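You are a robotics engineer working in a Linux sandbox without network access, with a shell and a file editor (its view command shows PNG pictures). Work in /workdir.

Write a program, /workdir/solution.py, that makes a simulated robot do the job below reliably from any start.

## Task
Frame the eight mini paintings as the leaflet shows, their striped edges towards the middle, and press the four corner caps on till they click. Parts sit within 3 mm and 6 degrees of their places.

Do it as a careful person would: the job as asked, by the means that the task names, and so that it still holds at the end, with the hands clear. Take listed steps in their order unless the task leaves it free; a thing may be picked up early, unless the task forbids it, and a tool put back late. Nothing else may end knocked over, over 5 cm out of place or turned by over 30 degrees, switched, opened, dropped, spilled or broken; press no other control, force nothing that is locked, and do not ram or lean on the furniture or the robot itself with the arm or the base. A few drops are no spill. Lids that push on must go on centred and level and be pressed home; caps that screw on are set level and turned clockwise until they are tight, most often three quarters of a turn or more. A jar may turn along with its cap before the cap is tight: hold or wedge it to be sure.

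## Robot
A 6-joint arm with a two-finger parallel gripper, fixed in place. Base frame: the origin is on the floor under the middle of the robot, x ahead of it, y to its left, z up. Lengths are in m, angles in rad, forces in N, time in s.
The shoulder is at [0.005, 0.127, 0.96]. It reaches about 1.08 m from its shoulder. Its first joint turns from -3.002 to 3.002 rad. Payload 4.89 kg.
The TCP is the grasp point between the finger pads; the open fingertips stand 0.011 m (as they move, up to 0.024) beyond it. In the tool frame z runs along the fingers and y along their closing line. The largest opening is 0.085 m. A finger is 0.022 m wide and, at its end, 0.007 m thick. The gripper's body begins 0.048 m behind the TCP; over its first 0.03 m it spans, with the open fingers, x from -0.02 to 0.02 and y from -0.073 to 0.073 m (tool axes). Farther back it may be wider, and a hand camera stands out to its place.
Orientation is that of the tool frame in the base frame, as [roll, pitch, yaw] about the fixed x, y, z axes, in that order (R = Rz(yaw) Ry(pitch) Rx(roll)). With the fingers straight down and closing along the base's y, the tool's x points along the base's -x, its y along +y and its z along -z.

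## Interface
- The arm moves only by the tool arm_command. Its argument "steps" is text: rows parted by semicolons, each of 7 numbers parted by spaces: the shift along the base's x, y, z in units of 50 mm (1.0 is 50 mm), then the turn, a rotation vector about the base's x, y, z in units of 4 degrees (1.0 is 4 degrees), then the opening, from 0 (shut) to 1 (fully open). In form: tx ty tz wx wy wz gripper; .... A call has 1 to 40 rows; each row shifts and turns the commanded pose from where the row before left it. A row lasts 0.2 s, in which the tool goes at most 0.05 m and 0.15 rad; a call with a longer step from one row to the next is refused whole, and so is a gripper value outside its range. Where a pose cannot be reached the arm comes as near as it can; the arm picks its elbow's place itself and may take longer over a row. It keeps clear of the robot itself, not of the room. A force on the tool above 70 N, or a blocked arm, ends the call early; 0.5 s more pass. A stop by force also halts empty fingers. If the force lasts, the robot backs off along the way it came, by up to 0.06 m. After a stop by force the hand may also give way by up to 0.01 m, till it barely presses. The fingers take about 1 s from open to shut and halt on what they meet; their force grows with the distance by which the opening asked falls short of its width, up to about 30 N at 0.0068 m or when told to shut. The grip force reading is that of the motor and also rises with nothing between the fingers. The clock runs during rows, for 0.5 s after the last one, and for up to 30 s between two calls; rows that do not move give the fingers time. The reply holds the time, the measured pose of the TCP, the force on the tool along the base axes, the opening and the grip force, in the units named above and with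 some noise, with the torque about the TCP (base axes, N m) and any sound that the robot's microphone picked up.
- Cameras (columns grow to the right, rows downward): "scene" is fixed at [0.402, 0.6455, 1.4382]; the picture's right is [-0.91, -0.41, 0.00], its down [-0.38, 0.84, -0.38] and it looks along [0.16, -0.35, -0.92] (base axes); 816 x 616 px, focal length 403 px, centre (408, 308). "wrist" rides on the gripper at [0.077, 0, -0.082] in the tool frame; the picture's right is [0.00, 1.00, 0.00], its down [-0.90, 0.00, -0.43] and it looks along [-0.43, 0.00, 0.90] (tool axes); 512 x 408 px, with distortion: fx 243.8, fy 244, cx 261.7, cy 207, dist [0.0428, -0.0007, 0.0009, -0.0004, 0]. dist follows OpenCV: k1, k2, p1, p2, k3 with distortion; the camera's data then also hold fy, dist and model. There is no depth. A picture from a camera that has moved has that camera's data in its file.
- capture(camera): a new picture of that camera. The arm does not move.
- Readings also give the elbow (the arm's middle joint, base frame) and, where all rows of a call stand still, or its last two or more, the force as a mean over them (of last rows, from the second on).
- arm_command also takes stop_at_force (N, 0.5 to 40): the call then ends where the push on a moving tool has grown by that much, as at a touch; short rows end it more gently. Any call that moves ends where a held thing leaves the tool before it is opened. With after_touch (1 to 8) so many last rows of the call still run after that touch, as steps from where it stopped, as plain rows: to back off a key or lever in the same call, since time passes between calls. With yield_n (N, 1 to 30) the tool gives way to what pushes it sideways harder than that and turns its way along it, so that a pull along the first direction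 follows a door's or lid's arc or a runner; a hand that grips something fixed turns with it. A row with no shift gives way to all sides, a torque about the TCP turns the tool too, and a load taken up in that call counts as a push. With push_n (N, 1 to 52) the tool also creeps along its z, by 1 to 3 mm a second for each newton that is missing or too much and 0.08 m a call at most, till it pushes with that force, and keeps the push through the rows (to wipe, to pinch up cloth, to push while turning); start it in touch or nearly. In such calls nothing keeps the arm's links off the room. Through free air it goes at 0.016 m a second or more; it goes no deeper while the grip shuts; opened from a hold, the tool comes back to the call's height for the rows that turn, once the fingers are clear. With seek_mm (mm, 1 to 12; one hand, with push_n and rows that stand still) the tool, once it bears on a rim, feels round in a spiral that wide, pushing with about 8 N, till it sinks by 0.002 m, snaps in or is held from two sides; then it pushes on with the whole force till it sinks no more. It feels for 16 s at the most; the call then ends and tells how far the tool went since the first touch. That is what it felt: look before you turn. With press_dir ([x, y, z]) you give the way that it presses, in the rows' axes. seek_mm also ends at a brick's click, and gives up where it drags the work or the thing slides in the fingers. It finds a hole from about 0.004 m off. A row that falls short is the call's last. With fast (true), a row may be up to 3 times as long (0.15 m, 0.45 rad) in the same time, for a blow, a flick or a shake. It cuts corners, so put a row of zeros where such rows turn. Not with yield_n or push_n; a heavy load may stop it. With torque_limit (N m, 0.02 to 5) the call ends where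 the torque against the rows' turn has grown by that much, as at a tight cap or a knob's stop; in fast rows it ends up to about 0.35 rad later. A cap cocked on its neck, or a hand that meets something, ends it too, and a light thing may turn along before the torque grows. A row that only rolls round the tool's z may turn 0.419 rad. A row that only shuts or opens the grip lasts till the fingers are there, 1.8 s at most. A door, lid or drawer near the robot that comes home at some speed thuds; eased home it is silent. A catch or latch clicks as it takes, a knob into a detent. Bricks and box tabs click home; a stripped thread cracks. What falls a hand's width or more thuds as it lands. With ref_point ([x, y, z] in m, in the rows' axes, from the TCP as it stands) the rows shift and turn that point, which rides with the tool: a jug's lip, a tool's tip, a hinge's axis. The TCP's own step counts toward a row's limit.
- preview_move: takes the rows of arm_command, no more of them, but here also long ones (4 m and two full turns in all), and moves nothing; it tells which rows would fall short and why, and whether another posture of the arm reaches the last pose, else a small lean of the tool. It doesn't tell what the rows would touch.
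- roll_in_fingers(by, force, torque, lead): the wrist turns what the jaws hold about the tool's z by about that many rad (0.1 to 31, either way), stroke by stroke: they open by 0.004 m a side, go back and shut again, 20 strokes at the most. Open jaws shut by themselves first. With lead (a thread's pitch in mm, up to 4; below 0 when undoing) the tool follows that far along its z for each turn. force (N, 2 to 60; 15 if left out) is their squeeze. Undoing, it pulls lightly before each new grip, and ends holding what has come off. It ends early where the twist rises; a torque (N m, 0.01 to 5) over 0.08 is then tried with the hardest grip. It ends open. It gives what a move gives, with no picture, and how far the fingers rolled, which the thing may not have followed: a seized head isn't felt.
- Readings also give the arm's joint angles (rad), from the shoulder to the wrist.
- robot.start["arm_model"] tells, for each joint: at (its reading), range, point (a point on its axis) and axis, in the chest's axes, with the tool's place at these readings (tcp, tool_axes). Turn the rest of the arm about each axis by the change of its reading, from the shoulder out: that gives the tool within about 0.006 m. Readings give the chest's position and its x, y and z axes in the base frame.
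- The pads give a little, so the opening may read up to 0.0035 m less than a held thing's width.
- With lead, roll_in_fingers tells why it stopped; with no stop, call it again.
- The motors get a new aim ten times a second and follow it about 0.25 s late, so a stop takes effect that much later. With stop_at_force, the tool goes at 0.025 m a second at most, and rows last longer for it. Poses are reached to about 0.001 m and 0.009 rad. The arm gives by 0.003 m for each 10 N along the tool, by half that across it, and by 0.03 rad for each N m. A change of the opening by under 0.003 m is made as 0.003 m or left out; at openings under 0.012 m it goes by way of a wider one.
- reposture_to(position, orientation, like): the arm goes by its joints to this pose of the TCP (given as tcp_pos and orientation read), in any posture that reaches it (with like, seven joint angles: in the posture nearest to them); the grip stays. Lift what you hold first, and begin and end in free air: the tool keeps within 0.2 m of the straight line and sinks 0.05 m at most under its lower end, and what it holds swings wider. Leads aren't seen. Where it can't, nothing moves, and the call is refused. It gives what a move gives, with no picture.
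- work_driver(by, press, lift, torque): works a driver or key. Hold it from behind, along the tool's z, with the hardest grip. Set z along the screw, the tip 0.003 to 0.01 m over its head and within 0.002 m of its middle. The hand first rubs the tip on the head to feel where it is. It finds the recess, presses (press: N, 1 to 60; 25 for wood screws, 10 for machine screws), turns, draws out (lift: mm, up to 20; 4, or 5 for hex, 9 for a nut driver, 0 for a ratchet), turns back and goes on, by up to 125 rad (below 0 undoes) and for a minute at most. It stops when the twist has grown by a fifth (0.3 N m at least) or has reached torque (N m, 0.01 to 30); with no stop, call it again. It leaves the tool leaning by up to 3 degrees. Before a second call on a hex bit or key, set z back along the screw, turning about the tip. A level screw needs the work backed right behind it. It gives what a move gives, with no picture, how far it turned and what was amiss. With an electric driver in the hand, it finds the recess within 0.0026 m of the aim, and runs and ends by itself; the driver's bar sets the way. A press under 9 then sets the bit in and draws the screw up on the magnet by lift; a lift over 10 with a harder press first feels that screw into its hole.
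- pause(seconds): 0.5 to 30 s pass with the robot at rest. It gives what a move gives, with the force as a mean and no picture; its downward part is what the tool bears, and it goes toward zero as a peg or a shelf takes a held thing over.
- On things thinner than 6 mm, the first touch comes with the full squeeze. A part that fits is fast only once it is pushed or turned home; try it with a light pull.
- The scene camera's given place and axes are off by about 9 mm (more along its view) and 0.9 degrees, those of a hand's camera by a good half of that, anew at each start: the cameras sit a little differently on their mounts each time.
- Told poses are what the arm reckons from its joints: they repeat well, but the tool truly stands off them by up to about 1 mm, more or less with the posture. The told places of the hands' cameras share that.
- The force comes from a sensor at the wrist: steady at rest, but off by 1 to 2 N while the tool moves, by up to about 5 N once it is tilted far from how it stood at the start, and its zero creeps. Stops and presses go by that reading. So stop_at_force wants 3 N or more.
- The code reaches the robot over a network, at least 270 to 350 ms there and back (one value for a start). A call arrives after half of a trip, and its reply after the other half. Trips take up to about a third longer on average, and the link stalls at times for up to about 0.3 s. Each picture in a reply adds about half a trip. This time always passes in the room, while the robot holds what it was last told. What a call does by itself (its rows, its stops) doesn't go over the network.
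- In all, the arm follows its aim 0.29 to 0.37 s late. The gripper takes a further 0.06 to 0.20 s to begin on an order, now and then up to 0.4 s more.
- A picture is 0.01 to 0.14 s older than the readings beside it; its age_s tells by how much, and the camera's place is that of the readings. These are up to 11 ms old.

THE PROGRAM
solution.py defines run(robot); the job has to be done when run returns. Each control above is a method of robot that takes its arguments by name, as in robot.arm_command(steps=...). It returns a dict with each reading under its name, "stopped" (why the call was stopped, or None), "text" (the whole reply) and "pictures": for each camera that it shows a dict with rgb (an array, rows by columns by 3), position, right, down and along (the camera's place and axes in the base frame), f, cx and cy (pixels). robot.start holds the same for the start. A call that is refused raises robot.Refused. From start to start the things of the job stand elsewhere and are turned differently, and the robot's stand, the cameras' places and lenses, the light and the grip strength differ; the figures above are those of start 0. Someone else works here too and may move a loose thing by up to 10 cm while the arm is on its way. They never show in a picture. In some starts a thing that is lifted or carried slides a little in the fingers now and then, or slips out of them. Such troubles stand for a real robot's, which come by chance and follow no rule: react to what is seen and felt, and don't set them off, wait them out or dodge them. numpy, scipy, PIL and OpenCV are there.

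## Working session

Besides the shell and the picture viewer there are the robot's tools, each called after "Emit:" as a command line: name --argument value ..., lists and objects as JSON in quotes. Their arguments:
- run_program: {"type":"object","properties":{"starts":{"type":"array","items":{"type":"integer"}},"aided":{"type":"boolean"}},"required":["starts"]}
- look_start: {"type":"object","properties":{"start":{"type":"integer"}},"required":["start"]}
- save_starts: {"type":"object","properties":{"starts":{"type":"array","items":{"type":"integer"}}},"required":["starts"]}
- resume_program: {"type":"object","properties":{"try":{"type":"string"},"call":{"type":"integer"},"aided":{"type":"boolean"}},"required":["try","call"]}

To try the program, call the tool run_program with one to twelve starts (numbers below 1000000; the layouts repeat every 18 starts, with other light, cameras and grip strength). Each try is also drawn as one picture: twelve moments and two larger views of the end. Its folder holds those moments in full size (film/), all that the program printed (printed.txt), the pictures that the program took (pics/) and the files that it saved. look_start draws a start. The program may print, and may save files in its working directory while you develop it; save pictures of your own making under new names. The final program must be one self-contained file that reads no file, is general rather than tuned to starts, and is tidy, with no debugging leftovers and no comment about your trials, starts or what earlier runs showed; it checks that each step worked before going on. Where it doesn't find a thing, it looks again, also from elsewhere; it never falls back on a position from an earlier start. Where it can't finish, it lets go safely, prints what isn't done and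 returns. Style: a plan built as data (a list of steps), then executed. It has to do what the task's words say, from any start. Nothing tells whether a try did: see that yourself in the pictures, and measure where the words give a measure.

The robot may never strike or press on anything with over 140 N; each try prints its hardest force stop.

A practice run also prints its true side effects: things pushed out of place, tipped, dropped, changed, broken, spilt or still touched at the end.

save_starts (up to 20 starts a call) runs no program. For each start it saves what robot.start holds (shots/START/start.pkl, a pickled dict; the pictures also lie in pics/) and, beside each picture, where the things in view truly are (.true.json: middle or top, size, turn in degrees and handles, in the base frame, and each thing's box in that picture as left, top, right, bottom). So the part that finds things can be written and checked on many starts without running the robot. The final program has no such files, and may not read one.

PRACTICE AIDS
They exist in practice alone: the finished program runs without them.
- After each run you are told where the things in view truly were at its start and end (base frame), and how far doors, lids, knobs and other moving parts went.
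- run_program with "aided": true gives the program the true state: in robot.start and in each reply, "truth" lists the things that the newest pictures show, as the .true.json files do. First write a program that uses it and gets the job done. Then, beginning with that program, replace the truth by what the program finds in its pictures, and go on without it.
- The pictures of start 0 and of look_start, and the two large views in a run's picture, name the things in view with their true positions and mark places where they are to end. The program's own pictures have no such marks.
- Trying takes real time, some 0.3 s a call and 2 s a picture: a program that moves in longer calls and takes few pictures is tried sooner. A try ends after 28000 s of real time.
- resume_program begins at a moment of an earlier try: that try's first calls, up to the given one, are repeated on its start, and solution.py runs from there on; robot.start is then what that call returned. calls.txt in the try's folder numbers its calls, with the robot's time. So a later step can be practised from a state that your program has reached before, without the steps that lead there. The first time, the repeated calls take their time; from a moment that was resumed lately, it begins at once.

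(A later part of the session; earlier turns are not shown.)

```bash
cd /workdir && sed -n 961,1400p solution.py
```

```text
    @property
    def held_at(self):
        return self.tool @ self.in_hand

    def load(self):
        return self.held.placed(self.held_at) if self.held else []

    def note(self, reply):
        self.stopped, self.width = reply["stopped"], reply["gripper_width"]
        self.tool = pose(Rotation.from_euler("xyz", reply["orientation"]).as_matrix(), reply["tcp_pos"])
        self.clicks += any(sound in str(reply.get("heard")) for sound in ("snap", "click"))
        if self.held and (self.width < 0.01 or "left the tool" in str(self.stopped)):
            self.held = None
            raise Trouble("it slipped out of the fingers", self.held_at)

    def run(self, poses, rests=0, **options):
        """Goes through the poses, one row each; tells whether the move was stopped on the way."""
        poses = list(poses) or [self.tool]
        poses += poses[-1:] * rests
        for first in range(0, len(poses), 40):
            chain, rows = [self.tool] + poses[first:first + 40], []
            for a, b in zip(chain, chain[1:]):
                spin = Rotation.from_matrix(b[:3, :3] @ a[:3, :3].T).as_rotvec()
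                row = *(b[:3, 3] - a[:3, 3]) / 0.05, *np.degrees(spin) / 4, self.opening / WIDEST
                rows.append(" ".join(f"{value:.5f}" for value in row))
            try:
                self.note(self.robot.arm_command(steps=";".join(rows), **options))
            except self.robot.Refused as refusal:
                raise Trouble(f"the robot refused a move: {refusal}") from refusal
            if self.stopped:
                return True
        return False

    def move(self, *goals, stride=0.04, **options):
        """Goes to each goal in turn on a straight line."""
        poses = []
        for start, goal in zip((self.tool,) + goals, goals):
            way = goal[:3, 3] - start[:3, 3]
            spin = as_step(inv(start) @ goal) * [0, 0, 0, 1, 1, 1]
            count = int(max(norm(way) / stride, norm(spin) / 0.14)) + 1
            poses += [shift(*way * k / count) @ start @ nudge(spin * k / count) for k in range(1, count + 1)]
        return self.run(poses, **options)

    def sink(self, height, stride, force):
        """Goes straight down to a height of the TCP, or till it meets this force."""
        return self.move(shift(z=height - self.tool[2, 3]) @ self.tool, stride=stride, stop_at_force=force)

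    def settle(self, goal):
        """Lines the held part up exactly. The arm ignores tiny steps, so each try comes by a detour."""
        probes = apply(self.in_hand, self.held.probes())
        self.move(goal, stride=0.01, rests=1)
        for allowed in np.linspace(0.5, 1.0, 6) * MM:
            if norm((apply(self.tool, probes) - apply(goal, probes))[:, :2], axis=1).max() < allowed:
                return
            aside = shift(*goal[:3, 3] + (0.002, 0.002, 0.004)) @ turn("z", 0.8) @ pose(goal[:3, :3])
            self.move(aside, goal, rests=1)

    def grip(self, opening):
        self.opening = float(np.clip(opening, 0, WIDEST))
        self.run([], rests=2)

    def look(self):
        return View(self.robot.capture(camera="wrist")["pictures"]["wrist"], self.eye, self.width)

    def viewpoints(self, target, gaze, yaw):
        """Tool poses within reach for a gaze at a target, the nearest and most upright first."""
        outward = heading(target - FIRST_AXIS)
        sight = unit(np.array([-np.tan(np.radians(gaze.ahead)), np.tan(np.radians(gaze.aside)), 1]))
        for further, lean in product((0, 0.015, 0.03, 0.06, 0.1, 0.16), (0, 6, -6, 12, -12, 18, 24, 30, 36, 42, 50)):
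            axes = turn("z", outward) @ turn("y", -lean) @ turn("x", gaze.bank) @ turn("z", yaw + gaze.yaw - outward)
            tool = shift(*target) @ axes @ DOWN @ shift(*-self.eye.mount[:3, 3] - (gaze.distance + further) * sight)
            if reachable(tool):
                yield tool


# ---------------------------------------------------------------- what is in the way

class Leaflet:
    """The tent-shaped leaflet behind the work, from points on its face."""

    def __init__(self, points, table):
        *rise, base = np.linalg.lstsq(np.c_[points[:, :2], np.ones(len(points))], points[:, 2], rcond=None)[0]
        self.slope, self.table = norm(rise), table
        self.frame = inv(turn("z", heading(rise)) @ shift((table - base) / self.slope))
        local = apply(self.frame, points)
        self.ridge = np.percentile(local[:, 0], 99) + 0.01
        self.sides = np.percentile(local[:, 1], (1, 99)) + (-0.015, 0.015)

    def height(self, points, margin):
        x, y, _ = np.moveaxis(apply(self.frame, points), -1, 0)
        between_sides = (y > self.sides[0] - margin) & (y < self.sides[1] + margin)
        return (self.table + (self.ridge + margin - abs(x - self.ridge)) * self.slope) * between_sides


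def spot_leaflet(left, right, board):
    """The largest sloping face in two pictures taken side by side, or None."""
    greys = [view.rgb.mean(2).astype(np.uint8) for view in (left, right)]
    corners = cv2.goodFeaturesToTrack(greys[0], 500, 0.01, 5, mask=left.open_area(10))
    if corners is None:
        return None
    origins = left.camera[:3, 3], right.camera[:3, 3]
    rays = left.rays(corners[:, 0])
    guesses = right.project(origins[0] + 0.35 * rays).astype(np.float32)
    matches = cv2.calcOpticalFlowPyrLK(*greys, corners[:, 0], guesses, winSize=(13, 13), maxLevel=2,
                                       flags=cv2.OPTFLOW_USE_INITIAL_FLOW)[0]
    points, gaps = map(np.array, zip(*(crossing(origins, pair) for pair in zip(rays, right.rays(matches)))))
    offsets = points - board[:3, 3]
    points = points[(gaps < 0.7 * MM) & (offsets[:, 2] > 0.04) & (norm(offsets[:, :2], axis=1) < 0.56)]
    if len(points) < 25:
        return None
    a, b, c = points[np.random.default_rng(0).integers(len(points), size=(3, 400))]
    normals = unit(np.cross(b - a, c - a))
    faces = (abs(((points - a[:, None]) * normals[:, None]).sum(2)) < 0.005) & (abs(abs(normals[:, 2:]) - 0.5) < 0.3)
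    face = points[faces[faces.sum(1).argmax()]]
    return Leaflet(face, board[2, 3] - MAT_THICKNESS) if len(face) >= 25 else None


def disc(cells):
    return cv2.getStructuringElement(cv2.MORPH_ELLIPSE, (cells, cells))


@dataclass
class Surroundings:
    """What the hand keeps away from: the leaflet, the room beyond the work, poses where it met something."""
    middle: np.ndarray = field(default_factory=lambda: np.array([0.6, 0.25, MAT_HEIGHT]))
    leaflet: Leaflet = None
    bumps: list = field(default_factory=list)

    def height(self, points, margin):
        return self.leaflet.height(points, margin) if self.leaflet else 0.0

    def admit(self, body):
        offsets = body - self.middle
        return not ((self.height(body, 0.012) > body[:, 2]) | (offsets[:, 0] > 0.6) | (abs(offsets[:, 1]) > 0.68)).any()

    def bumps_near(self, tool):
        return sum(norm((tool - bump)[:3, 3]) < 0.007 and abs(tool[:3, 1] @ bump[:3, 1]) > 0.93 for bump in self.bumps)


class Ground:
    """Heights of the table, the mat, the loose things and the board, but for some solids."""

    def __init__(self, area, board, around, without=()):
        self.area, self.around, self.mat = area, around, board.at[2, 3]
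        wood = area.shows("wood", without=without, instead=1.0) > 0.5
        loose = (area.raised(0.008).shows(*PART_COLOURS, without=without) > 0.5).astype(np.uint8)
        loose = cv2.morphologyEx(cv2.morphologyEx(loose, cv2.MORPH_CLOSE, disc(3)), cv2.MORPH_OPEN, disc(5))
        bare_table = self.area.shows("wood") < 0.3
        heights = np.where(loose, self.mat + 0.019, self.mat - MAT_THICKNESS * bare_table).astype(np.float32)
        for solid in sorted(board.solids(), key=lambda s: s[:, 2].max()):
            corners = cv2.convexHull(np.round(self.area.cells(solid) * 16).astype(np.int32))
            heights = np.maximum(heights, cv2.fillConvexPoly(0 * heights, corners, solid[:, 2].max(), shift=4))
        self.near = cv2.GaussianBlur(heights, (0, 0), 1.0)
        self.wide = cv2.dilate(heights, disc(21))
        wood = cv2.morphologyEx(wood.astype(np.uint8), cv2.MORPH_CLOSE, disc(11))
        self.room = cv2.distanceTransform(wood * (heights < self.mat + 0.005), cv2.DIST_L2, 5) * self.area.cell

    def hindrance(self, tool, opening, above=0.06):
        """A cost for the fingers meeting things at this pose; infinite where the arm cannot be."""
        if not (reachable(tool) and reachable(shift(z=above) @ tool)):
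            return np.inf
        body, fingers = body_probes(tool), apply(tool, finger_probes(opening))
        gap = (body[:, 2] - np.maximum(self.area.read(self.wide, body), self.mat)).min()
        if gap < 0.002 or not self.around.admit(body):
            return np.inf
        heights = np.maximum(self.area.read(self.near, fingers), self.around.height(fingers, 0.003))
        overlap = np.maximum(heights - fingers[:, 2], 0) / MM
        return (1.5 * overlap.max() + 3 * overlap.mean() + max(0.03 - gap, 0) / MM / 2
                + 20 * self.around.bumps_near(tool) + abs(roll_of(tool)) / 90)

    def way_out(self, corners):
        """A short slide that gives more room to a part on the mat with these corners, or None."""
        slides = rings([(length, 0) for length in (0, 8, 12, 16)])
        room = np.minimum(self.area.read(self.room, corners + slides[:, None]), 0.018).mean(1)
        best = np.argmax(room - 0.08 * norm(slides, axis=1))
        return slides[best] if best and abs(corners[:, 2].min() - self.mat) < 0.003 else None

    def free_places(self, kind, axes, start, count=5):
        """Places on the bare mat for a part turned like this, each with a cost for lack of room and a long way."""
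        footprint = apply(axes, kind.probes())
        places = self.area.points[::5, ::5][self.room[::5, ::5] > 0.015] - UP * footprint[:, 2].min()
        found = []
        if len(places):
            room = self.area.read(self.room, places[:, None] + footprint).min(1)
            far = np.maximum(abs(norm((places - FIRST_AXIS)[:, :2], axis=1) - 0.62) - 0.1, 0)
            costs = 400 * np.maximum(0.045 - room, 0) + 100 * far + 30 * norm(places - start, axis=1)
            costs[room < 0.006] = np.inf
            while len(found) < count and np.isfinite(costs.min()):
                found.append((shift(*places[costs.argmin()]) @ axes, costs.min()))
                costs[norm(places - places[costs.argmin()], axis=1) < 0.06] = np.inf
        return found


# ---------------------------------------------------------------- choosing grasps

LEANS, SKEWS = (0, 10, -10, 20, -20, 30, -30, -38, -45, -52), (0, 12, -12, 24, -24)
SHALLOW_BITE = 0.0065
LOWEST_TIPS = 0.026     # deeper in the gaps between the paintings the fingers have no room to open
SLACKS = 0.013, 0.004   # how much wider than a part the fingers open to take it
RELEASE = 0.005         # and to let it go
LEEWAY = 0.003          # the room to spare that the wider of the two openings wants
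STAND_OFF = 0.045


@dataclass
class Grasp:
    tool: np.ndarray        # the tool's pose when it grips
    frame: np.ndarray       # at the part's middle: y along the closing line, z through its upper face
    part: np.ndarray        # the part's pose in that frame
    width: float
    opening: float
    cost: float
    square: bool            # whether the part is held truly enough to be fitted straight away


@dataclass
class Move:
    grasp: Grasp
    goal: np.ndarray        # the part's pose when it is let go
    cost: float
    final: bool = False


def grip_frames(kind, at):
    """Each way to close the fingers across a part: the grasp's frame, the width, the height, the part's pose."""
    upper = np.argmax(abs(at[2, :3]))
    for twist in range(0, 90, 15) if kind is CAP and upper == 2 else (0,):
        part = at @ turn("z", twist)
        z = part[:3, upper] * np.sign(part[2, upper])
        for axis, sign in product(range(3), (1, -1)):
            if axis != upper and kind.size[axis] + SLACKS[0] < WIDEST:
                y = sign * part[:3, axis]
                yield pose(np.column_stack([np.cross(y, z), y, z]), at[:3, 3]), kind.size[axis], kind.size[upper], part


def list_grasps(kind, at, ground, bites):
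    """The grasps that the arm can make, the cheapest first."""
    grasps, offsets = [], {**kind.offsets, **kind.spare_offsets}
    for (frame, width, height, part), lean, skew in product(grip_frames(kind, at), LEANS, SKEWS):
        hand = turn("x", skew) @ turn("y", -lean) @ DOWN @ shift(z=-tip_depth(width))
        deepest = height - 0.0022 + apply(hand, finger_probes(width + SLACKS[0] * bool(skew)))[:, 2].min()
        for offset, bite in product(offsets, {min(max(bite, 0.35 * height), deepest) for bite in bites}):
            tool = frame @ shift(offset, 0, height / 2 - bite) @ hand
            cost = offsets[offset] + abs(lean) / 4 + abs(skew) + max(kind.bite - bite, 0) / MM
            if kind is CAP:
                x, _, z = apply(inv(tool), at[:3, 3])
                cost += 5 * max(0.004 - min(tip_depth(width) - z, 0.011 - abs(x)), 0) / MM
            hindrance, opening = ground.hindrance(tool, width + SLACKS[0] + LEEWAY), width + SLACKS[0]
            if 3 < hindrance < np.inf:
                narrow = width + SLACKS[1]
                hindrance, opening = min((hindrance, opening), (ground.hindrance(tool, narrow) + 1, narrow))
            if np.isfinite(hindrance):
                grasps.append(Grasp(tool, frame @ turn("x", skew), inv(frame) @ part, width, opening, cost + hindrance,
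                                    square=not skew and abs(lean) <= 20 and offset in kind.offsets))
    return sorted(grasps, key=lambda grasp: grasp.cost)


def cheapest(grasps, moves_for):
    best = None
    for grasp in grasps[:40]:
        if best and best.cost < grasp.cost + 3:
            break
        for move in moves_for(grasp):
            if move.cost < (best.cost if best else np.inf):
                best = move
    return best


def tool_for(grasp, goal):
    return goal @ inv(grasp.frame @ grasp.part) @ grasp.tool


def release_pose(tool, width, mat):
    """The tool's pose for a part in its seat, raised till the fingers have room to open."""
    return shift(z=max(mat + LOWEST_TIPS - apply(tool, UP * tip_depth(width))[2], 0)) @ tool


def fitting_move(kind, grasps, seat, ground):
    """The best way to take an upright part straight to its seat."""
    def moves_for(grasp):
        for twist in kind.turns:
            goal = seat @ turn("z", twist)
            tool = release_pose(tool_for(grasp, goal), grasp.width, ground.mat)
            yield Move(grasp, goal, grasp.cost + ground.hindrance(tool, grasp.width + RELEASE), final=True)

    return cheapest([g for g in grasps if g.square and g.part[2, 2] > 0.9], moves_for)


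def parking_move(kind, grasps, ground, tip=np.eye(4)):
    """The best way to set a part down on the bare mat, tipped as given, where it is easy to take again."""
    places = {}

    def moves_for(grasp):
        for yaw in range(0, 360, 20):
            axes = turn("z", yaw) @ tip @ grasp.part
            extent = tuple(abs(grasp.part[:3, :3]).round() @ kind.size), yaw
            if extent not in places:
                places[extent] = ground.free_places(kind, axes, grasp.frame[:3, 3])
            for place, cost in places[extent]:
                goal = pose(axes[:3, :3], place[:3, 3])
                taken_again = level(place[:3, 3], yaw) @ inv(grasp.frame) @ grasp.tool
                top_away = unit((place[:3, 3] - FIRST_AXIS) * [1, 1, 0]) @ goal[:3, 2]
                cost += min(ground.hindrance(taken_again, grasp.opening), 25) + 4 * (1 + top_away)
                cost += ground.hindrance(tool_for(grasp, goal), grasp.width + RELEASE)
                yield Move(grasp, goal, grasp.cost + cost)

    return cheapest(grasps, moves_for)


def tipping_moves(kind, grasps, ground):
    """Ways to set a part down so that it falls onto a face that brings its top further up."""
    axis, angle = kind.tipping
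    for sign in (1, -1):
        def useful(grasp):
            hand = turn(axis, sign * angle) @ inv(grasp.frame) @ grasp.tool
            return (turn(axis, sign * 90) @ grasp.part)[2, 2] > grasp.part[2, 2] + 0.5 and -0.53 < hand[2, 0] < 0.8

        yield parking_move(kind, list(filter(useful, grasps)), ground, turn(axis, sign * angle))


def choose_move(kind, at, seat, near, whole, parked):
    """Fits the part if it can; else tips it towards upright or brings it out into the open."""
    grasps = list_grasps(kind, at, near, (kind.bite, SHALLOW_BITE))
    if np.argmax(abs(at[2, :3])) == 2 and at[2, 2] > 0:
        moves = [fitting_move(kind, grasps, seat, whole)]
    elif isinstance(kind, Rail):
        moves = tipping_moves(kind, list_grasps(kind, at, near, (SHALLOW_BITE,)), whole)
    else:
        moves = tipping_moves(kind, grasps, whole)
    best = min(filter(None, moves), key=lambda move: move.cost, default=None)
    if not best or not parked and best.cost > grasps[0].cost + 14:
        best = parking_move(kind, grasps, whole) or best
    if not best:
        raise Trouble(f"the arm has no way to take the {kind.name}")
    return best


# ---------------------------------------------------------------- looking and getting about

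CRUISE = 0.062          # the hand and its load travel at least this far above the mat
BOARD_GAZES = (Gaze(0.20, 15), Gaze(0.20, 15, bank=28), Gaze(0.17, yaw=90), Gaze(0.16, 10, yaw=155),
               Gaze(0.20, 15, bank=-28), Gaze(0.17, yaw=-90), Gaze(0.16, 10, yaw=-20))
SEARCH_GAZES = Gaze(0.20, 4), Gaze(0.27, 12), Gaze(0.33, 8, 15), Gaze(0.33, 16, -15)


class Workplace:
    """The arm together with what it knows of the table."""

    def __init__(self, robot):
        self.robot, self.arm = robot, Arm(robot)
        self.board, self.around = None, Surroundings()
        self.overview, self.taken, self.surveys = [], [], 0

    def work_area(self, views, height=0.0):
        return Map(views, self.around.middle + (0.08, 0, height), (0.32, 0.64))

    def ground(self, views, without):
        return Ground(self.work_area(views), self.board, self.around, without)

    def lift_needed(self, tool):
        """How far a tool pose has to rise to be clear of everything; a part is carried no higher than need be."""
        arm, mat = self.arm, self.around.middle[2]
        body = body_probes(tool)
        ends = apply(tool, np.vstack([finger_probes(arm.width), apply(arm.in_hand, arm.held.probes()) if arm.held
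                                      else finger_probes(arm.opening)]))
        clearance = np.maximum(self.board.skyline(ends) + 0.018, arm.held.carry) if arm.held else CRUISE
        return max(0.0, *((np.maximum(mat + height, self.around.height(points, 0.02)) - points[:, 2]).max()
                          for points, height in ((body, CRUISE), (ends, clearance))))

    def travel(self, goal):
        """Goes up and across to the goal, or to the lowest clear pose above it."""
        start, stride = self.arm.tool, 0.024 if self.arm.held is CAP else 0.036
        count = int(norm((goal - start)[:3, 3]) / stride + abs(roll_of(goal) - roll_of(start)) / 15) + 1
        way = [between(start, goal, k / count) for k in range(count + 1)]
        lifts = np.array([self.lift_needed(tool) for tool in way])
        lifts[1:-1] = np.max([lifts[:-2], lifts[1:-1], lifts[2:]], 0)
        way = [between(tool, shift(z=lift) @ tool, 1) for tool, lift in zip(way, lifts)]
        if self.arm.move(*way[:1] * (2 if lifts[0] else 0), *way[1:], rests=1):
            raise Trouble(f"the arm was stopped on its way: {self.arm.stopped}")

    def look_at(self, target, gazes, yaw=0.0):
        """A picture for each of the gazes that the arm can take."""
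        if not self.arm.held:
            self.arm.opening = WIDEST
        views = []
        for gaze in gazes:
            for tool in self.arm.viewpoints(target, gaze, yaw):
                if self.around.admit(body_probes(tool)) and not self.lift_needed(tool):
                    self.travel(tool)
                    views.append(self.arm.look())
                    break
        return views

    def rough_boards(self):
        """Rough poses of the board: from the fixed camera, then from the hand high over the table."""
        yield spot_board(View(self.robot.capture(camera="scene")["pictures"]["scene"], Eye()), MAT_HEIGHT)
        for x, y in product((0.5, 0.7), (0.25, 0.5, 0.0, -0.25)):
            self.travel(shift(x, y, 1.08) @ DOWN)
            yield spot_board(self.arm.look(), MAT_HEIGHT)

    def find_board(self):
        """Finds the board and calibrates the wrist camera on it; the work lies round where it is first seen."""
        first = None
        for rough in self.rough_boards():
            if rough is None:
                continue
            if first is None or norm(rough[:3, 3] - first) > 0.15:
                first = self.around.middle = rough[:3, 3].copy()
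            self.travel(shift(*rough[:2, 3], 1.05) @ DOWN)
            closer = spot_board(self.arm.look(), MAT_HEIGHT)
            if closer is None:
                continue
            board = Board(closer)
            views = self.look_at(closer[:3, 3] + BOARD_TOP * UP, BOARD_GAZES)
            if len(views) > 4 and board.calibrate(views):
                board.balance_colours(views)
                self.board, self.around.middle[2] = board, board.at[2, 3]
                return
        raise Missing("the backing board was not found")

    def find_leaflet(self):
        for aside in (0.0, 0.12, -0.12):
            views = []
            for y in (aside - 0.025, aside + 0.025):
                self.travel(shift(*self.board.at[:3, 3] + (0.02, y, 0.27)) @ turn("y", -55) @ DOWN)
                views.append(self.arm.look())
            self.around.leaflet = spot_leaflet(*views, self.board.at)
            if self.around.leaflet:
                return

    def follow_board(self, views):
        """Updates the board's pose; looks for the board anew where the pictures do not bear it out."""
        board, load = self.board, self.arm.load
        fits = [board.fitted(views, board.at, load())] if views else [Fit(board.at, 0)]
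        for gaze in SEARCH_GAZES:
            if best_fit(fits).share > 0.8:
                break
            for view in self.look_at(board.at[:3, 3], [gaze]):
                rough = spot_board(view, board.at[2, 3])
                guesses = [board.at] + ([] if rough is None else one_pad_off(rough))
```

```bash
cd /workdir && sed -n 1401,1780p solution.py
```

```text
                fits += [board.fitted([view], guess, load(), reaches)
                         for guess in guesses for reaches in ((3, 2, 2), (8, 5, 3, 2, 2))]
        if best_fit(fits).share < 0.6:
            raise Trouble("the backing board is no longer to be seen")
        board.at = best_fit(fits).at

    def survey(self):
        """Takes pictures of the whole work area, each time from other places."""
        rows = ((-0.04, 0.16), (0.0, 0.2), (-0.08, 0.12))[self.surveys % 3]
        columns = np.linspace(-1, 1, 5) * (0.42, 0.46, 0.34)[self.surveys % 3]
        places = [(rows[1], y, 0) for y in columns] + [(rows[0], y, 0) for y in columns[::-1]]
        self.overview = [view for place in places
                         for view in self.look_at(self.around.middle + place, [Gaze(0.33, 14)])]
        self.taken, self.surveys = [], self.surveys + 1
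        self.follow_board(self.overview)

    def on_table(self, at):
        return self.around.height(at[:3, 3], 0) < self.board.at[2, 3] + 0.02

    def spots(self, kind, views, make_map, gone, near):
        """Likely places of a part: on the mat, then on top of other things, then from each picture by itself."""
        for group, height in [(views, h) for h in (0.01, 0.028, 0.044)] + [([view], 0.01) for view in views]:
            lookalikes = self.board.parts(None if kind is CAP and height < BOARD_TOP else kind.colours)
            found = filter(self.on_table, kind.spot(make_map(group, height), lookalikes + gone))
            yield from found if near is None else sorted(found, key=lambda spot: norm((spot - near)[:2, 3]))

    def examine(self, kind, rough, lenience=0.0):
        """Takes close-ups of a place and gives the pose of the part there or nearby, and the pictures."""
        for _ in range(3):
            middle = np.array([*rough[:2, 3], self.board.at[2, 3]])
            views = self.look_at(middle + 0.01 * UP, kind.gazes, kind.facing(rough))
            if len(views) < 2:
                break
            if self.board.lies_under(middle, 0.01):
                self.follow_board(views)
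            half, elsewhere, tries = [kind.size[0] / 2 + 0.13] * 2, [], 0
            spots = self.spots(kind, views, lambda group, height: Map(group, middle + height * UP, half), [], rough)
            for spot in spots:
                if norm((spot[:3, 3] - middle)[:2]) > 0.03:
                    elsewhere.append(spot)
                elif tries < 3:
                    found, tries = kind.measure(views, kind.levelled(views, spot), rough), tries + 1
                    if found.share > kind.convincing - lenience and not self.board.holds(kind, found.at):
                        return found.at, views
            if not elsewhere:
                break
            rough = elsewhere[0]
        return None

    def locate(self, kind, last_seen, goal):
        """Finds a loose part: where it was last seen, then by the overview, then by new overviews."""
        found = last_seen is not None and self.examine(kind, last_seen)
        near = None if isinstance(kind, Painting) else goal
        for fresh, lenience in ((False, 0), (True, 0), (True, 0.07), (True, 0.15)):
            if found:
                break
            if fresh:
                self.survey()
            tried = []
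            for spot in self.spots(kind, self.overview, self.work_area, self.taken, near):
                if all(norm(spot[:2, 3] - place) > 0.025 for place in tried):
                    found = self.examine(kind, spot, lenience)
                    tried.append(spot[:2, 3])
                if found or len(tried) == (6 if fresh else 2):
                    break
        if not found:
            raise Missing(f"no loose {kind.name} was found")
        return found


# ---------------------------------------------------------------- handling the parts

ATTEMPTS = 14
FEELING = [(radius * MM, bearing) for radius in (1.8, 3.2) for bearing in (0, 60, -60, -120, 180, 120)]
PRESS_FORCES = 18, 28, 38, 48, 52


class Framer(Workplace):
    """Picks parts up, puts them in their seats and checks the result."""

    def __init__(self, robot):
        super().__init__(robot)
        self.clicked = set()

    def pick(self, kind, at, grasp):
        arm, tool = self.arm, grasp.tool
        arm.opening = grasp.opening
        self.travel(tool @ shift(z=-STAND_OFF))
        arm.move(tool @ shift(z=-STAND_OFF), rests=1)
        seen = kind.fitted([arm.look()], at, [0.0003] * 3 + [0.003] * 3, (4, 2))
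        if seen.share < 0.4 or norm((seen.at - at)[:3, 3]) > 0.004:
            raise Trouble("it is no longer where it was")
        if arm.move(tool, stride=0.004, stop_at_force=6) and norm((arm.tool - tool)[:3, 3]) > 0.003:
            self.around.bumps.append(tool)
            raise Blocked("the fingers met something above it")
        arm.grip(0)
        self.taken += kind.placed(at)
        if abs(arm.width - grasp.width) > 0.003:
            self.around.bumps.append(tool)
            arm.grip(grasp.opening)
            raise Blocked("the fingers did not close squarely on it")
        arm.held, arm.in_hand = kind, inv(tool) @ grasp.frame @ grasp.part
        arm.in_hand[(0, 2), 3] = (inv(arm.tool) @ at)[(0, 2), 3]

    def touch(self, top):
        """Lowers the shut fingertips onto a part's top and tells whether they met it there."""
        arm, tool = self.arm, pressing_pose(top)
        arm.opening = 0.0
        self.travel(shift(z=0.012) @ tool)
        arm.grip(0)
        return arm.sink(tool[2, 3] - 0.003, stride=0.002, force=4) and arm.tool[2, 3] < tool[2, 3] + 0.005

    def slide_free(self, kind, at, ground):
        """Draws a hemmed-in part into the open by a light push on its top; tells whether it tried to."""
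        arm, corners = self.arm, apply(at, kind.probes())
        way, top = ground.way_out(corners), np.array([*at[:2, 3], corners[:, 2].max()])
        if way is None or np.isinf(ground.hindrance(pressing_pose(top), 0)):
            return False
        if self.touch(top):
            arm.move(shift(*way) @ arm.tool, stride=0.002, push_n=5)
        arm.move(shift(z=0.03) @ arm.tool, stride=0.006)
        return True

    def check_load(self, view):
        """Measures how the part lies in the fingers; it can only slide and swing between the pads."""
        arm = self.arm
        closing = abs(arm.in_hand[1, :3]) > 0.7
        spread = [*np.where(closing, 0.0002, 0.002), *np.where(closing, 0.02, 0.002)]
        slides = product((-0.005, 0, 0.005), (0, 0.004), (-10, 0, 10))
        if arm.held is CAP:
            spread, slides = [0, 0, 0.002, 0, 0, 0], [(0, 0.004, 0), (0, 0.008, 0)]
        seen = arm.held.fitted([view], arm.held_at, spread, (5, 3, 2, 2))
        if seen.share < 0.7:
            guesses = [arm.tool @ shift(x, 0, z) @ turn("y", swing) @ arm.in_hand for x, z, swing in slides]
            seen = best_fit([arm.held.fitted([view], guess, spread, (7, 4, 3, 2)) for guess in guesses], seen, 0.08)
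        if seen.share > 0.4:
            arm.in_hand = inv(arm.tool) @ seen.at

    def let_go(self):
        """Opens the fingers a little and draws them back; a tilted hand goes sideways, to tip its part over."""
        arm = self.arm
        arm.held, arm.opening = None, min(arm.width + RELEASE, WIDEST)
        arm.run([], rests=4)
        arm.move(arm.tool @ shift(0, -0.012 * arm.tool[2, 1], -0.015), stride=0.005)
        self.travel(arm.tool @ shift(z=-0.01))

    def set_down(self, goal):
        arm = self.arm
        tool = goal @ inv(arm.in_hand)
        self.travel(tool)
        if not arm.move(shift(z=0.008) @ tool, stride=0.005, stop_at_force=6):
            arm.sink(tool[2, 3] - 0.0005, stride=0.001, force=4)
        self.let_go()

    def off_seat(self, seat):
        """How far the held part's corners are beside and above their places, and its pose when seated."""
        kind, at = seat.kind, self.arm.held_at
        goal = min((self.board.pose_of(seat) @ turn("z", twist) for twist in kind.turns), key=lambda g: norm(g - at))
        misses = apply(at - goal, np.zeros((1, 3)) if kind is CAP else kind.probes())
        return norm(misses[:, :2], axis=1).max(), misses[:, 2].max(), goal

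    def line_up(self, seat, twisted):
        """Brings the held part exactly over its pose on the board."""
        arm, board = self.arm, self.board

        def aim():
            return board.at @ twisted @ inv(arm.in_hand)

        for place in board.approach(seat, arm.held_at[:3, 3]):
            self.travel(tool_at(place + (aim() - board.at @ twisted)[:3, 3], aim()[:3, 2], roll_of(aim())))
        view = arm.look()
        self.check_load(view)
        self.follow_board([view])
        if norm((arm.tool - aim())[:2, 3]) > 0.008:
            self.travel(aim())
            self.check_load(arm.look())
        arm.settle(shift(z=seat.kind.entry + 0.006) @ aim())

    def feed_in(self, seat):
        """Lowers the held part and tells whether it went in.

        Where it catches, the hand pushes lightly and gives way; where that does not help, it feels round.
        """
        arm = self.arm
        tool = self.off_seat(seat)[2] @ inv(arm.in_hand)
        outward = heading((self.board.pose_of(seat) - self.board.at)[:3, 3])
        asides = [turn("z", outward + bearing)[:2, 0] * radius for radius, bearing in FEELING]
        if arm.sink(release_pose(tool, arm.width, self.board.at[2, 3])[2, 3], stride=0.0016, force=4.5):
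            self.check_load(arm.look())
        before = np.inf
        while self.off_seat(seat)[1] > seat.kind.guided:
            if arm.tool[2, 3] > before - 0.6 * MM:
                if not asides:
                    return False
                arm.move(shift(*asides.pop(0), (arm.tool - tool)[2, 3]) @ tool, stride=0.0006, push_n=4)
            before = arm.tool[2, 3]
            arm.run([], rests=3, push_n=6, yield_n=1)
        return True

    def free_high_end(self, goal):
        """Brings a held short rail nearly level about its higher end and draws it towards the lower one."""
        arm, view = self.arm, self.arm.look()
        seen = best_fit(SHORT_RAIL.fitted([view], guess, [0.001] * 3 + [0.005] * 3, (3, 2, 2))
                        for guess in (arm.held_at, *goal @ SHORT_RAIL.caught_poses))
        arm.in_hand, slope = inv(arm.tool) @ seen.at, np.degrees(as_step(inv(goal) @ seen.at)[4])
        hinge = seen.at @ shift(-np.sign(slope) * PEG_X)
        levelled = shift(z=0.001) @ hinge @ turn("y", np.clip(slope, -1, 1) - slope) @ inv(hinge) @ arm.tool
        arm.move(levelled, shift(*np.sign(slope) * 0.002 * goal[:3, 0]) @ levelled, stride=0.001)

    def ease_between(self, goal):
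        """Gets the held short rail down between the long ones, on whose edges an end may land."""
        arm = self.arm
        for _ in range(6):
            for _ in range(3):
                arm.run([], rests=3, push_n=6, yield_n=1)
                if (arm.held_at - goal)[2, 3] < 0.0025:
                    arm.move(release_pose(arm.tool, arm.width, self.board.at[2, 3]), stride=0.002)
                    return
            self.free_high_end(goal)
            arm.sink(arm.tool[2, 3] - 0.005, stride=0.0016, force=4.5)

    def insert(self, seat, goal):
        """Puts the held part in. One that is part way down its pegs is never pulled up, as it would jam."""
        arm, twisted, clicks = self.arm, inv(self.board.at) @ goal, self.arm.clicks

        def engaged():
            beside, above, _ = self.off_seat(seat)
            return beside < 0.005 and above < seat.kind.entry - 0.004

        for _ in range(3):
            if not engaged():
                self.line_up(seat, twisted)
            if self.feed_in(seat) or engaged():
                if seat.kind is SHORT_RAIL:
                    self.ease_between(self.off_seat(seat)[2])
                if arm.clicks > clicks:
                    self.clicked.add(seat)
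                self.let_go()
                return
            arm.move(shift(z=0.01) @ arm.tool, stride=0.003)
        raise Trouble("it does not go into its seat")

    def looks_seated(self, seat, views):
        kind, at = seat.kind, self.board.pose_of(seat)
        fits = [kind.fitted(views, at @ guess, LOOSE, (4, 3, 2, 2)) for guess in (np.eye(4), *kind.caught_poses)]
        seen = best_fit(fits, fits[0], 0.08)
        miss = as_step(inv(at) @ seen.at)
        worst = max(norm(miss[:3]), norm(miss[4:]) * (kind.size[0] / 2 - 0.01))
        return seen.share > 0.5 and worst < 0.0025 and kind.right_way(views, seen.at)

    def sits(self, seat):
        """Takes close-ups of a seat and notes whether its part lies in it."""
        kind, at = seat.kind, self.board.pose_of(seat)
        if seat not in self.board.filled:
            self.board.filled.append(seat)
        for gazes in (kind.gazes[::2], kind.gazes[1:]):
            views = self.look_at(self.board.pose_of(seat)[:3, 3], gazes, kind.facing(at))
            self.follow_board(views)
            if views and self.looks_seated(seat, views):
                return True
        self.board.filled.remove(seat)
        return False

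    def fit_part(self, seat, last_seen=None):
        """Brings a loose part into a seat, if need be by way of the mat."""
        def way_home():
            return (self.board.pose_of(seat) - last_seen)[:3, 3]

        kind, parked, blocked = seat.kind, False, False
        for _ in range(ATTEMPTS):
            try:
                if last_seen is not None and norm(way_home()[:2]) < 0.01 and self.sits(seat):
                    return
                last_seen, views = self.locate(kind, last_seen, self.board.pose_of(seat))
                if norm(way_home()) < 0.0025 and self.looks_seated(seat, views):
                    self.board.filled.append(seat)
                    return
                itself = kind.placed(last_seen)
                near, whole = self.ground(views, itself), self.ground(self.overview, self.taken + itself)
                slid, blocked = blocked and self.slide_free(kind, last_seen, near), False
                if slid:
                    continue
                move = choose_move(kind, last_seen, self.board.pose_of(seat), near, whole, parked)
                self.pick(kind, last_seen, move.grasp)
                if move.final:
                    self.insert(seat, move.goal)
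                    last_seen = self.board.pose_of(seat)
                else:
                    self.set_down(move.goal)
                    last_seen = move.goal
                parked = not move.final
            except Trouble as trouble:
                print(f"Trying the {seat.name} again: {trouble}.")
                blocked = isinstance(trouble, Blocked)
                last_seen = self.empty_hand(last_seen) if trouble.lost_at is None else trouble.lost_at
        raise Trouble(f"the {seat.name} could not be fitted")

    def empty_hand(self, taken_from):
        """Puts a held part back, or else down where it is, and tells where it went."""
        for place in (taken_from, None):
            try:
                if self.arm.held:
                    here = self.arm.held_at
                    taken_from = shift(z=self.board.at[2, 3] - here[2, 3]) @ here if place is None else place
                    self.set_down(taken_from)
            except Trouble as trouble:
                taken_from = taken_from if trouble.lost_at is None else trouble.lost_at
        return taken_from

    def press_cap(self, seat):
        """Presses on a cap with the shut fingertips, harder and harder till it clicks."""
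        arm = self.arm
        for _ in range(3):
            if seat in self.clicked:
                return
            clicks = arm.clicks
            if self.touch(self.board.pose_of(seat)[:3, 3] + UP * CAP.size[2] / 2):
                for force in PRESS_FORCES:
                    if arm.clicks == clicks:
                        arm.run([], rests=5, push_n=force)
            arm.move(shift(z=0.03) @ arm.tool, stride=0.006)
            if arm.clicks > clicks:
                self.clicked.add(seat)
            else:
                self.fit_part(seat, self.board.pose_of(seat))
        if seat not in self.clicked:
            raise Trouble(f"the {seat.name} does not click")

    def check_parts(self, seats):
        """Looks over parts that were fitted earlier and puts back any that has left its seat."""
        views = self.look_at(self.board.at[:3, 3], (Gaze(0.24, 8, -14), Gaze(0.24, 14, 14)))
        self.follow_board(views)
        for seat in seats:
            if not (views and self.looks_seated(seat, views)):
                self.fit_part(seat, self.board.pose_of(seat))

    def stand_clear(self):
        self.empty_hand(None)
        with suppress(Trouble):
            self.travel(tool_at(self.arm.tool[:3, 3] * [0.9, 0.9, 0] + 1.02 * UP, -UP, 0))
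            self.arm.grip(WIDEST)


# ---------------------------------------------------------------- the plan

ROWS, SIDES = {"far": PEG_X, "near": -PEG_X}, {"left": PEG_Y, "right": -PEG_Y}
PAINTING_SEATS = [Seat(f"{colour} painting", Painting(colour), level((x, y, BOARD_TOP + 0.008), 0 if x > 0 else 180))
                  for colour, (x, y, _) in zip(PAINTS, PAD_PLACES)]
RAIL_SEATS = [Seat(f"{row} rail", LONG_RAIL, level((x, 0, BOARD_TOP + 0.01), 90)) for row, x in ROWS.items()] + \
             [Seat(f"{side} rail", SHORT_RAIL, level((0, y, BOARD_TOP + 0.01), 0)) for side, y in SIDES.items()]
CAP_SEATS = [Seat(f"{row} {side} cap", CAP, level((x, y, RAIL_TOP + 0.0075), 0))
             for row, x in ROWS.items() for side, y in SIDES.items()]


def build_plan():
    """The job as a list of steps: what is to be done, the method that does it and its arguments."""
    plan = [("find the backing board", Framer.find_board, ()),
            ("find the leaflet", Framer.find_leaflet, ())]
    for parts, seats in (("paintings", PAINTING_SEATS), ("rails", RAIL_SEATS), ("caps", CAP_SEATS)):
        plan.append((f"look for the {parts}", Framer.survey, ()))
        for seat in seats:
            plan.append((f"fit the {seat.name}", Framer.fit_part, (seat,)))
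            if seat.kind is CAP:
                plan.append((f"press the {seat.name} till it clicks", Framer.press_cap, (seat,)))
    return plan + [("check that the paintings still sit", Framer.check_parts, (PAINTING_SEATS,))]


def run(robot):
    framer, plan = Framer(robot), build_plan()
    for done, (_, action, arguments) in enumerate(plan):
        try:
            action(framer, *arguments)
        except (Trouble, Missing) as reason:
            print(f"Stopped: {reason}. Not done: {'; '.join(words for words, _, _ in plan[done:])}.")
            break
    else:
        print("The paintings are framed and all four caps have clicked.")
    framer.stand_clear()
```

Emit:
run_program --starts '[76,77,78,79,80,81]' --aided false

```text
start 76: the program ran to its end; ended at 9960 s after 4136 calls; force stops 0; side effects: none; picture: runs/038_start76/film.png
truly, at the start (base frame, m): backing board middle [0.582, 0.208, 0.772], turned -89.0 degrees; mini painting middle [0.709, -0.17, 0.757], turned 79.0 degrees; mini painting middle [0.575, 0.507, 0.757], turned -30.0 degrees; mini painting middle [0.605, 0.623, 0.756], turned -10.0 degrees; mini painting middle [0.622, -0.15, 0.757], turned -64.0 degrees; mini painting middle [0.543, -0.042, 0.757], turned 65.0 degrees; mini painting middle [0.686, 0.604, 0.757], turned -173.0 degrees; mini painting middle [0.691, 0.006, 0.757], turned 9.0 degrees; mini painting middle [0.461, 0.519, 0.755], turned 50.0 degrees; long frame rail middle [0.719, 0.21, 0.759], turned -89.0 degrees; short frame rail middle [0.766, 0.598, 0.759], turned -97.0 degrees; long frame rail middle [0.771, 0.21, 0.759], turned -89.0 degrees; short frame rail middle [0.799, -0.11, 0.759], turned 98.0 degrees; corner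 cap middle [0.793, 0.473, 0.756], turned 12.0 degrees; corner cap middle [0.752, 0.45, 0.756], turned 48.0 degrees; corner cap middle [0.476, -0.082, 0.756], turned 76.0 degrees
truly, at the end (base frame, m): backing board middle [0.578, 0.208, 0.772], turned -91.0 degrees; mini painting middle [0.613, 0.307, 0.775], turned -91.0 degrees; mini painting middle [0.613, 0.241, 0.775], turned -91.0 degrees; mini painting middle [0.611, 0.174, 0.775], turned -92.0 degrees; mini painting middle [0.61, 0.109, 0.775], turned -91.0 degrees; mini painting middle [0.547, 0.308, 0.775], turned -91.0 degrees; mini painting middle [0.546, 0.241, 0.775], turned -92.0 degrees; mini painting middle [0.544, 0.176, 0.775], turned -91.0 degrees; mini painting middle [0.544, 0.11, 0.775], turned -92.0 degrees; long frame rail middle [0.663, 0.207, 0.777], turned -91.0 degrees; short frame rail middle [0.766, 0.598, 0.759], turned -97.0 degrees; long frame rail middle [0.662, 0.207, 0.797], turned -91.0 degrees; short frame rail middle [0.798, -0.11, 0.759], turned 97.0 degrees; corner cap middle [0.793, 0.473, 0.756], turned 12.0 degrees; corner cap middle [0.752, 0.45, 0.756], turned 48.0 degrees; corner cap middle [0.476, -0.082, 0.756], turned 76.0 degrees
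Trying the far rail again: it is no longer where it was.
Trying the far rail again: it is no longer where it was.
Trying the far rail again: it is no longer where it was.
Trying the far rail again: it is no longer where it was.
Trying the far rail again: it is no longer where it was.
Stopped: the far rail could not be fitted. Not done: fit the far rail; fit the near rail; fit the left rail; fit the right rail; look for the caps; fit the far left cap; press the far left cap till it clicks; fit the far right cap; press the far right cap till it clicks; fit the near left cap; press the near left cap till it clicks; fit the near right cap; press the near right cap till it clicks; check that the paintings still sit.

start 77: the program ran to its end; ended at 1296 s after 642 calls; force stops 0; side effects: none; picture: runs/038_start77/film.png
truly, at the start (base frame, m): backing board middle [0.48, 0.165, 0.772], turned -90.0 degrees; mini painting middle [0.443, -0.254, 0.755], turned -44.0 degrees; mini painting middle [0.579, 0.471, 0.757], turned 177.0 degrees; mini painting middle [0.38, 0.414, 0.757], turned 26.0 degrees; mini painting middle [0.393, -0.07, 0.757], turned -105.0 degrees; mini painting middle [0.532, -0.211, 0.757], turned 78.0 degrees; mini painting middle [0.594, 0.539, 0.757], turned -85.0 degrees; mini painting middle [0.379, -0.163, 0.757], turned -180.0 degrees; mini painting middle [0.48, 0.425, 0.757], turned -144.0 degrees; long frame rail middle [0.617, 0.165, 0.759], turned -90.0 degrees; short frame rail middle [0.66, 0.46, 0.759], turned -90.0 degrees; long frame rail middle [0.671, 0.144, 0.759], turned -90.0 degrees; short frame rail middle [0.677, -0.17, 0.759], turned 75.0 degrees; corner cap middle [0.538, 0.605, 0.747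], turned 87.0 degrees; corner cap middle [0.356, 0.522, 0.747], turned -17.0 degrees; corner cap middle [0.608, -0.242, 0.756], turned 129.0 degrees
truly, at the end (base frame, m): backing board middle [0.481, 0.165, 0.772], turned -90.0 degrees; mini painting middle [0.513, 0.265, 0.775], turned -90.0 degrees; mini painting middle [0.513, 0.199, 0.775], turned -90.0 degrees; mini painting middle [0.514, 0.132, 0.775], turned -91.0 degrees; mini painting middle [0.514, 0.067, 0.775], turned -90.0 degrees; mini painting middle [0.448, 0.265, 0.775], turned -90.0 degrees; mini painting middle [0.447, 0.198, 0.775], turned -91.0 degrees; mini painting middle [0.448, 0.133, 0.775], turned -90.0 degrees; mini painting middle [0.447, 0.066, 0.775], turned -90.0 degrees; long frame rail middle [0.565, 0.165, 0.777], turned -90.0 degrees; short frame rail middle [0.481, 0.316, 0.777], turned -180.0 degrees; long frame rail middle [0.397, 0.166, 0.777], turned -90.0 degrees; short frame rail middle [0.48, 0.015, 0.777], turned -180.0 degrees; corner cap middle [0.565, 0.315, 0.795], turned 125.0 degrees; corner cap middle [0.397, 0.315, 0.795], turned 12.0 degrees; corner cap middle [0.397, 0.015, 0.795], turned 143.0 degrees
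Trying the purple painting again: it is no longer where it was.
Trying the left rail again: it slipped out of the fingers.
The paintings are framed and all four caps have clicked.

start 78: the program ran to its end; ended at 1110 s after 535 calls; force stops 0; side effects: none; picture: runs/038_start78/film.png
truly, at the start (base frame, m): backing board middle [0.464, 0.348, 0.772], turned -80.0 degrees; mini painting middle [0.421, 0.131, 0.757], turned 0.0 degrees; mini painting middle [0.513, 0.692, 0.757], turned 104.0 degrees; mini painting middle [0.429, 0.66, 0.757], turned 23.0 degrees; mini painting middle [0.469, -0.046, 0.754], turned 20.0 degrees; mini painting middle [0.662, 0.09, 0.757], turned -70.0 degrees; mini painting middle [0.591, 0.64, 0.757], turned 22.0 degrees; mini painting middle [0.512, 0.084, 0.757], turned -117.0 degrees; mini painting middle [0.427, 0.757, 0.757], turned 122.0 degrees; long frame rail middle [0.616, 0.378, 0.759], turned -90.0 degrees; short frame rail middle [0.656, 0.673, 0.759], turned -90.0 degrees; long frame rail middle [0.668, 0.378, 0.759], turned -90.0 degrees; short frame rail middle [0.634, -0.025, 0.759], turned 13.0 degrees; corner cap middle [0.744, 0.51, 0.748], turned -75.0 degrees; corner cap middle [0.552, 0.774, 0.756], turned 29.0 degrees; corner cap middle [0.475, 0.012, 0.756], turned -162.0 degrees
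truly, at the end (base frame, m): backing board middle [0.465, 0.349, 0.772], turned -80.0 degrees; mini painting middle [0.479, 0.452, 0.775], turned -80.0 degrees; mini painting middle [0.492, 0.387, 0.775], turned -79.0 degrees; mini painting middle [0.502, 0.323, 0.775], turned -80.0 degrees; mini painting middle [0.516, 0.258, 0.775], turned -80.0 degrees; mini painting middle [0.414, 0.44, 0.775], turned -79.0 degrees; mini painting middle [0.426, 0.375, 0.775], turned -80.0 degrees; mini painting middle [0.438, 0.31, 0.775], turned -79.0 degrees; mini painting middle [0.451, 0.245, 0.775], turned -79.0 degrees; long frame rail middle [0.547, 0.364, 0.777], turned -79.0 degrees; short frame rail middle [0.437, 0.496, 0.777], turned -169.0 degrees; long frame rail middle [0.382, 0.333, 0.777], turned -79.0 degrees; short frame rail middle [0.492, 0.201, 0.777], turned 11.0 degrees; corner cap middle [0.52, 0.511, 0.795], turned 63.0 degrees; corner cap middle [0.355, 0.481, 0.795], turned 24.0 degrees; corner cap middle [0.409, 0.186, 0.795], turned -138.0 degrees
The paintings are framed and all four caps have clicked.

start 79: the program ran to its end; ended at 1014 s after 505 calls; force stops 0; side effects: none; picture: runs/038_start79/film.png
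truly, at the start (base frame, m): backing board middle [0.515, 0.264, 0.772], turned -89.0 degrees; mini painting middle [0.418, -0.021, 0.757], turned -91.0 degrees; mini painting middle [0.585, 0.678, 0.756], turned -121.0 degrees; mini painting middle [0.564, 0.588, 0.757], turned -138.0 degrees; mini painting middle [0.575, -0.157, 0.754], turned 89.0 degrees; mini painting middle [0.713, 0.023, 0.757], turned 28.0 degrees; mini painting middle [0.426, 0.627, 0.757], turned 58.0 degrees; mini painting middle [0.426, -0.15, 0.755], turned -175.0 degrees; mini painting middle [0.57, 0.481, 0.757], turned 57.0 degrees; long frame rail middle [0.652, 0.266, 0.759], turned -89.0 degrees; short frame rail middle [0.691, 0.562, 0.759], turned -89.0 degrees; long frame rail middle [0.704, 0.267, 0.759], turned -89.0 degrees; short frame rail middle [0.49, -0.074, 0.759], turned 93.0 degrees; corner cap middle [0.648, 0.629, 0.756], turned -138.0 degrees; corner cap middle [0.423, 0.452, 0.756], turned 136.0 degrees; corner cap middle [0.636, -0.027, 0.756], turned -101.0 degrees
truly, at the end (base frame, m): backing board middle [0.515, 0.264, 0.772], turned -89.0 degrees; mini painting middle [0.548, 0.363, 0.775], turned -90.0 degrees; mini painting middle [0.549, 0.297, 0.775], turned -89.0 degrees; mini painting middle [0.548, 0.231, 0.775], turned -90.0 degrees; mini painting middle [0.55, 0.166, 0.775], turned -89.0 degrees; mini painting middle [0.481, 0.363, 0.775], turned -89.0 degrees; mini painting middle [0.483, 0.298, 0.775], turned -89.0 degrees; mini painting middle [0.483, 0.231, 0.775], turned -89.0 degrees; mini painting middle [0.484, 0.165, 0.775], turned -89.0 degrees; long frame rail middle [0.6, 0.265, 0.777], turned -89.0 degrees; short frame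 rail middle [0.513, 0.414, 0.777], turned -179.0 degrees; long frame rail middle [0.431, 0.263, 0.777], turned -89.0 degrees; short frame rail middle [0.518, 0.114, 0.777], turned -179.0 degrees; corner cap middle [0.429, 0.413, 0.795], turned -153.0 degrees; corner cap middle [0.597, 0.415, 0.795], turned 92.0 degrees; corner cap middle [0.601, 0.115, 0.795], turned -85.0 degrees
The paintings are framed and all four caps have clicked.

start 80: the program ran to its end; ended at 990 s after 535 calls; force stops 0; side effects: none; picture: runs/038_start80/film.png
truly, at the start (base frame, m): backing board middle [0.582, 0.306, 0.772], turned -90.0 degrees; mini painting middle [0.503, -0.106, 0.757], turned -75.0 degrees; mini painting middle [0.634, 0.625, 0.757], turned -167.0 degrees; mini painting middle [0.558, 0.556, 0.757], turned -19.0 degrees; mini painting middle [0.701, 0.084, 0.757], turned 174.0 degrees; mini painting middle [0.597, 0.091, 0.757], turned -174.0 degrees; mini painting middle [0.464, 0.632, 0.755], turned 59.0 degrees; mini painting middle [0.457, -0.022, 0.754], turned 174.0 degrees; mini painting middle [0.538, 0.723, 0.756], turned -130.0 degrees; long frame rail middle [0.719, 0.305, 0.759], turned -90.0 degrees; short frame rail middle [0.764, 0.599, 0.759], turned -90.0 degrees; long frame rail middle [0.771, 0.304, 0.759], turned -90.0 degrees; short frame rail middle [0.681, -0.099, 0.759], turned -90.0 degrees; corner cap middle [0.695, 0.675, 0.756], turned 176.0 degrees; corner cap middle [0.667, 0.538, 0.756], turned -124.0 degrees; corner cap middle [0.562, -0.101, 0.756], turned 88.0 degrees
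truly, at the end (base frame, m): backing board middle [0.582, 0.306, 0.772], turned -90.0 degrees; mini painting middle [0.616, 0.405, 0.775], turned -90.0 degrees; mini painting middle [0.616, 0.339, 0.775], turned -90.0 degrees; mini painting middle [0.616, 0.272, 0.775], turned -91.0 degrees; mini painting middle [0.615, 0.206, 0.775], turned -90.0 degrees; mini painting middle [0.55, 0.405, 0.775], turned -90.0 degrees; mini painting middle [0.55, 0.339, 0.775], turned -90.0 degrees; mini painting middle [0.549, 0.272, 0.775], turned -90.0 degrees; mini painting middle [0.549, 0.207, 0.775], turned -90.0 degrees; long frame rail middle [0.667, 0.305, 0.777], turned -90.0 degrees; short frame rail middle [0.584, 0.456, 0.777], turned 180.0 degrees; long frame rail middle [0.498, 0.306, 0.777], turned -90.0 degrees; short frame rail middle [0.581, 0.155, 0.777], turned 0.0 degrees; corner cap middle [0.5, 0.456, 0.795], turned 160.0 degrees; corner cap middle [0.668, 0.455, 0.795], turned -139.0 degrees; corner cap middle [0.497, 0.156, 0.795], turned 117.0 degrees
Trying the orange painting again: it is no longer where it was.
The paintings are framed and all four caps have clicked.

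start 81: the program ran to its end; ended at 1360 s after 653 calls; force stops 0; side effects: none; picture: runs/038_start81/film.png
truly, at the start (base frame, m): backing board middle [0.687, 0.322, 0.772], turned -90.0 degrees; mini painting middle [0.609, 0.106, 0.757], turned 32.0 degrees; mini painting middle [0.713, 0.602, 0.757], turned -159.0 degrees; mini painting middle [0.628, 0.567, 0.757], turned -90.0 degrees; mini painting middle [0.809, -0.078, 0.757], turned 72.0 degrees; mini painting middle [0.761, 0.115, 0.757], turned -90.0 degrees; mini painting middle [0.575, 0.66, 0.756], turned -164.0 degrees; mini painting middle [0.67, -0.092, 0.756], turned -78.0 degrees; mini painting middle [0.897, 0.625, 0.757], turned -172.0 degrees; long frame rail middle [0.813, 0.215, 0.759], turned 89.0 degrees; short frame rail middle [0.713, 0.729, 0.759], turned 10.0 degrees; long frame rail middle [0.876, 0.321, 0.759], turned -90.0 degrees; short frame rail middle [0.885, 0.054, 0.759], turned 92.0 degrees; corner cap middle [0.568, 0.564, 0.748], turned -62.0 degrees; corner cap middle [0.655, 0.681, 0.756], turned -98.0 degrees; corner cap middle [0.755, 0.031, 0.756], turned 57.0 degrees
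truly, at the end (base frame, m): backing board middle [0.688, 0.322, 0.772], turned -90.0 degrees; mini painting middle [0.722, 0.42, 0.775], turned -90.0 degrees; mini painting middle [0.722, 0.354, 0.775], turned -90.0 degrees; mini painting middle [0.721, 0.288, 0.775], turned -90.0 degrees; mini painting middle [0.721, 0.223, 0.775], turned -90.0 degrees; mini painting middle [0.655, 0.42, 0.775], turned -89.0 degrees; mini painting middle [0.655, 0.356, 0.775], turned -90.0 degrees; mini painting middle [0.654, 0.289, 0.775], turned -90.0 degrees; mini painting middle [0.655, 0.224, 0.775], turned -90.0 degrees; long frame rail middle [0.604, 0.322, 0.777], turned 90.0 degrees; short frame rail middle [0.689, 0.472, 0.777], turned 0.0 degrees; long frame rail middle [0.772, 0.321, 0.777], turned -90.0 degrees; short frame rail middle [0.688, 0.172, 0.777], turned 180.0 degrees; corner cap middle [0.773, 0.471, 0.795], turned -73.0 degrees; corner cap middle [0.605, 0.472, 0.795], turned -113.0 degrees; corner cap middle [0.603, 0.172, 0.795], turned 72.0 degrees
Trying the far left cap again: the fingers met something above it.
Trying the far left cap again: the fingers met something above it.
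Trying the far left cap again: the fingers met something above it.
Trying the far left cap again: the fingers met something above it.
Trying the far left cap again: the fingers met something above it.
Trying the far left cap again: the fingers met something above it.
Trying the far left cap again: the fingers met something above it.
Trying the far left cap again: the fingers met something above it.
The paintings are framed and all four caps have clicked.
```

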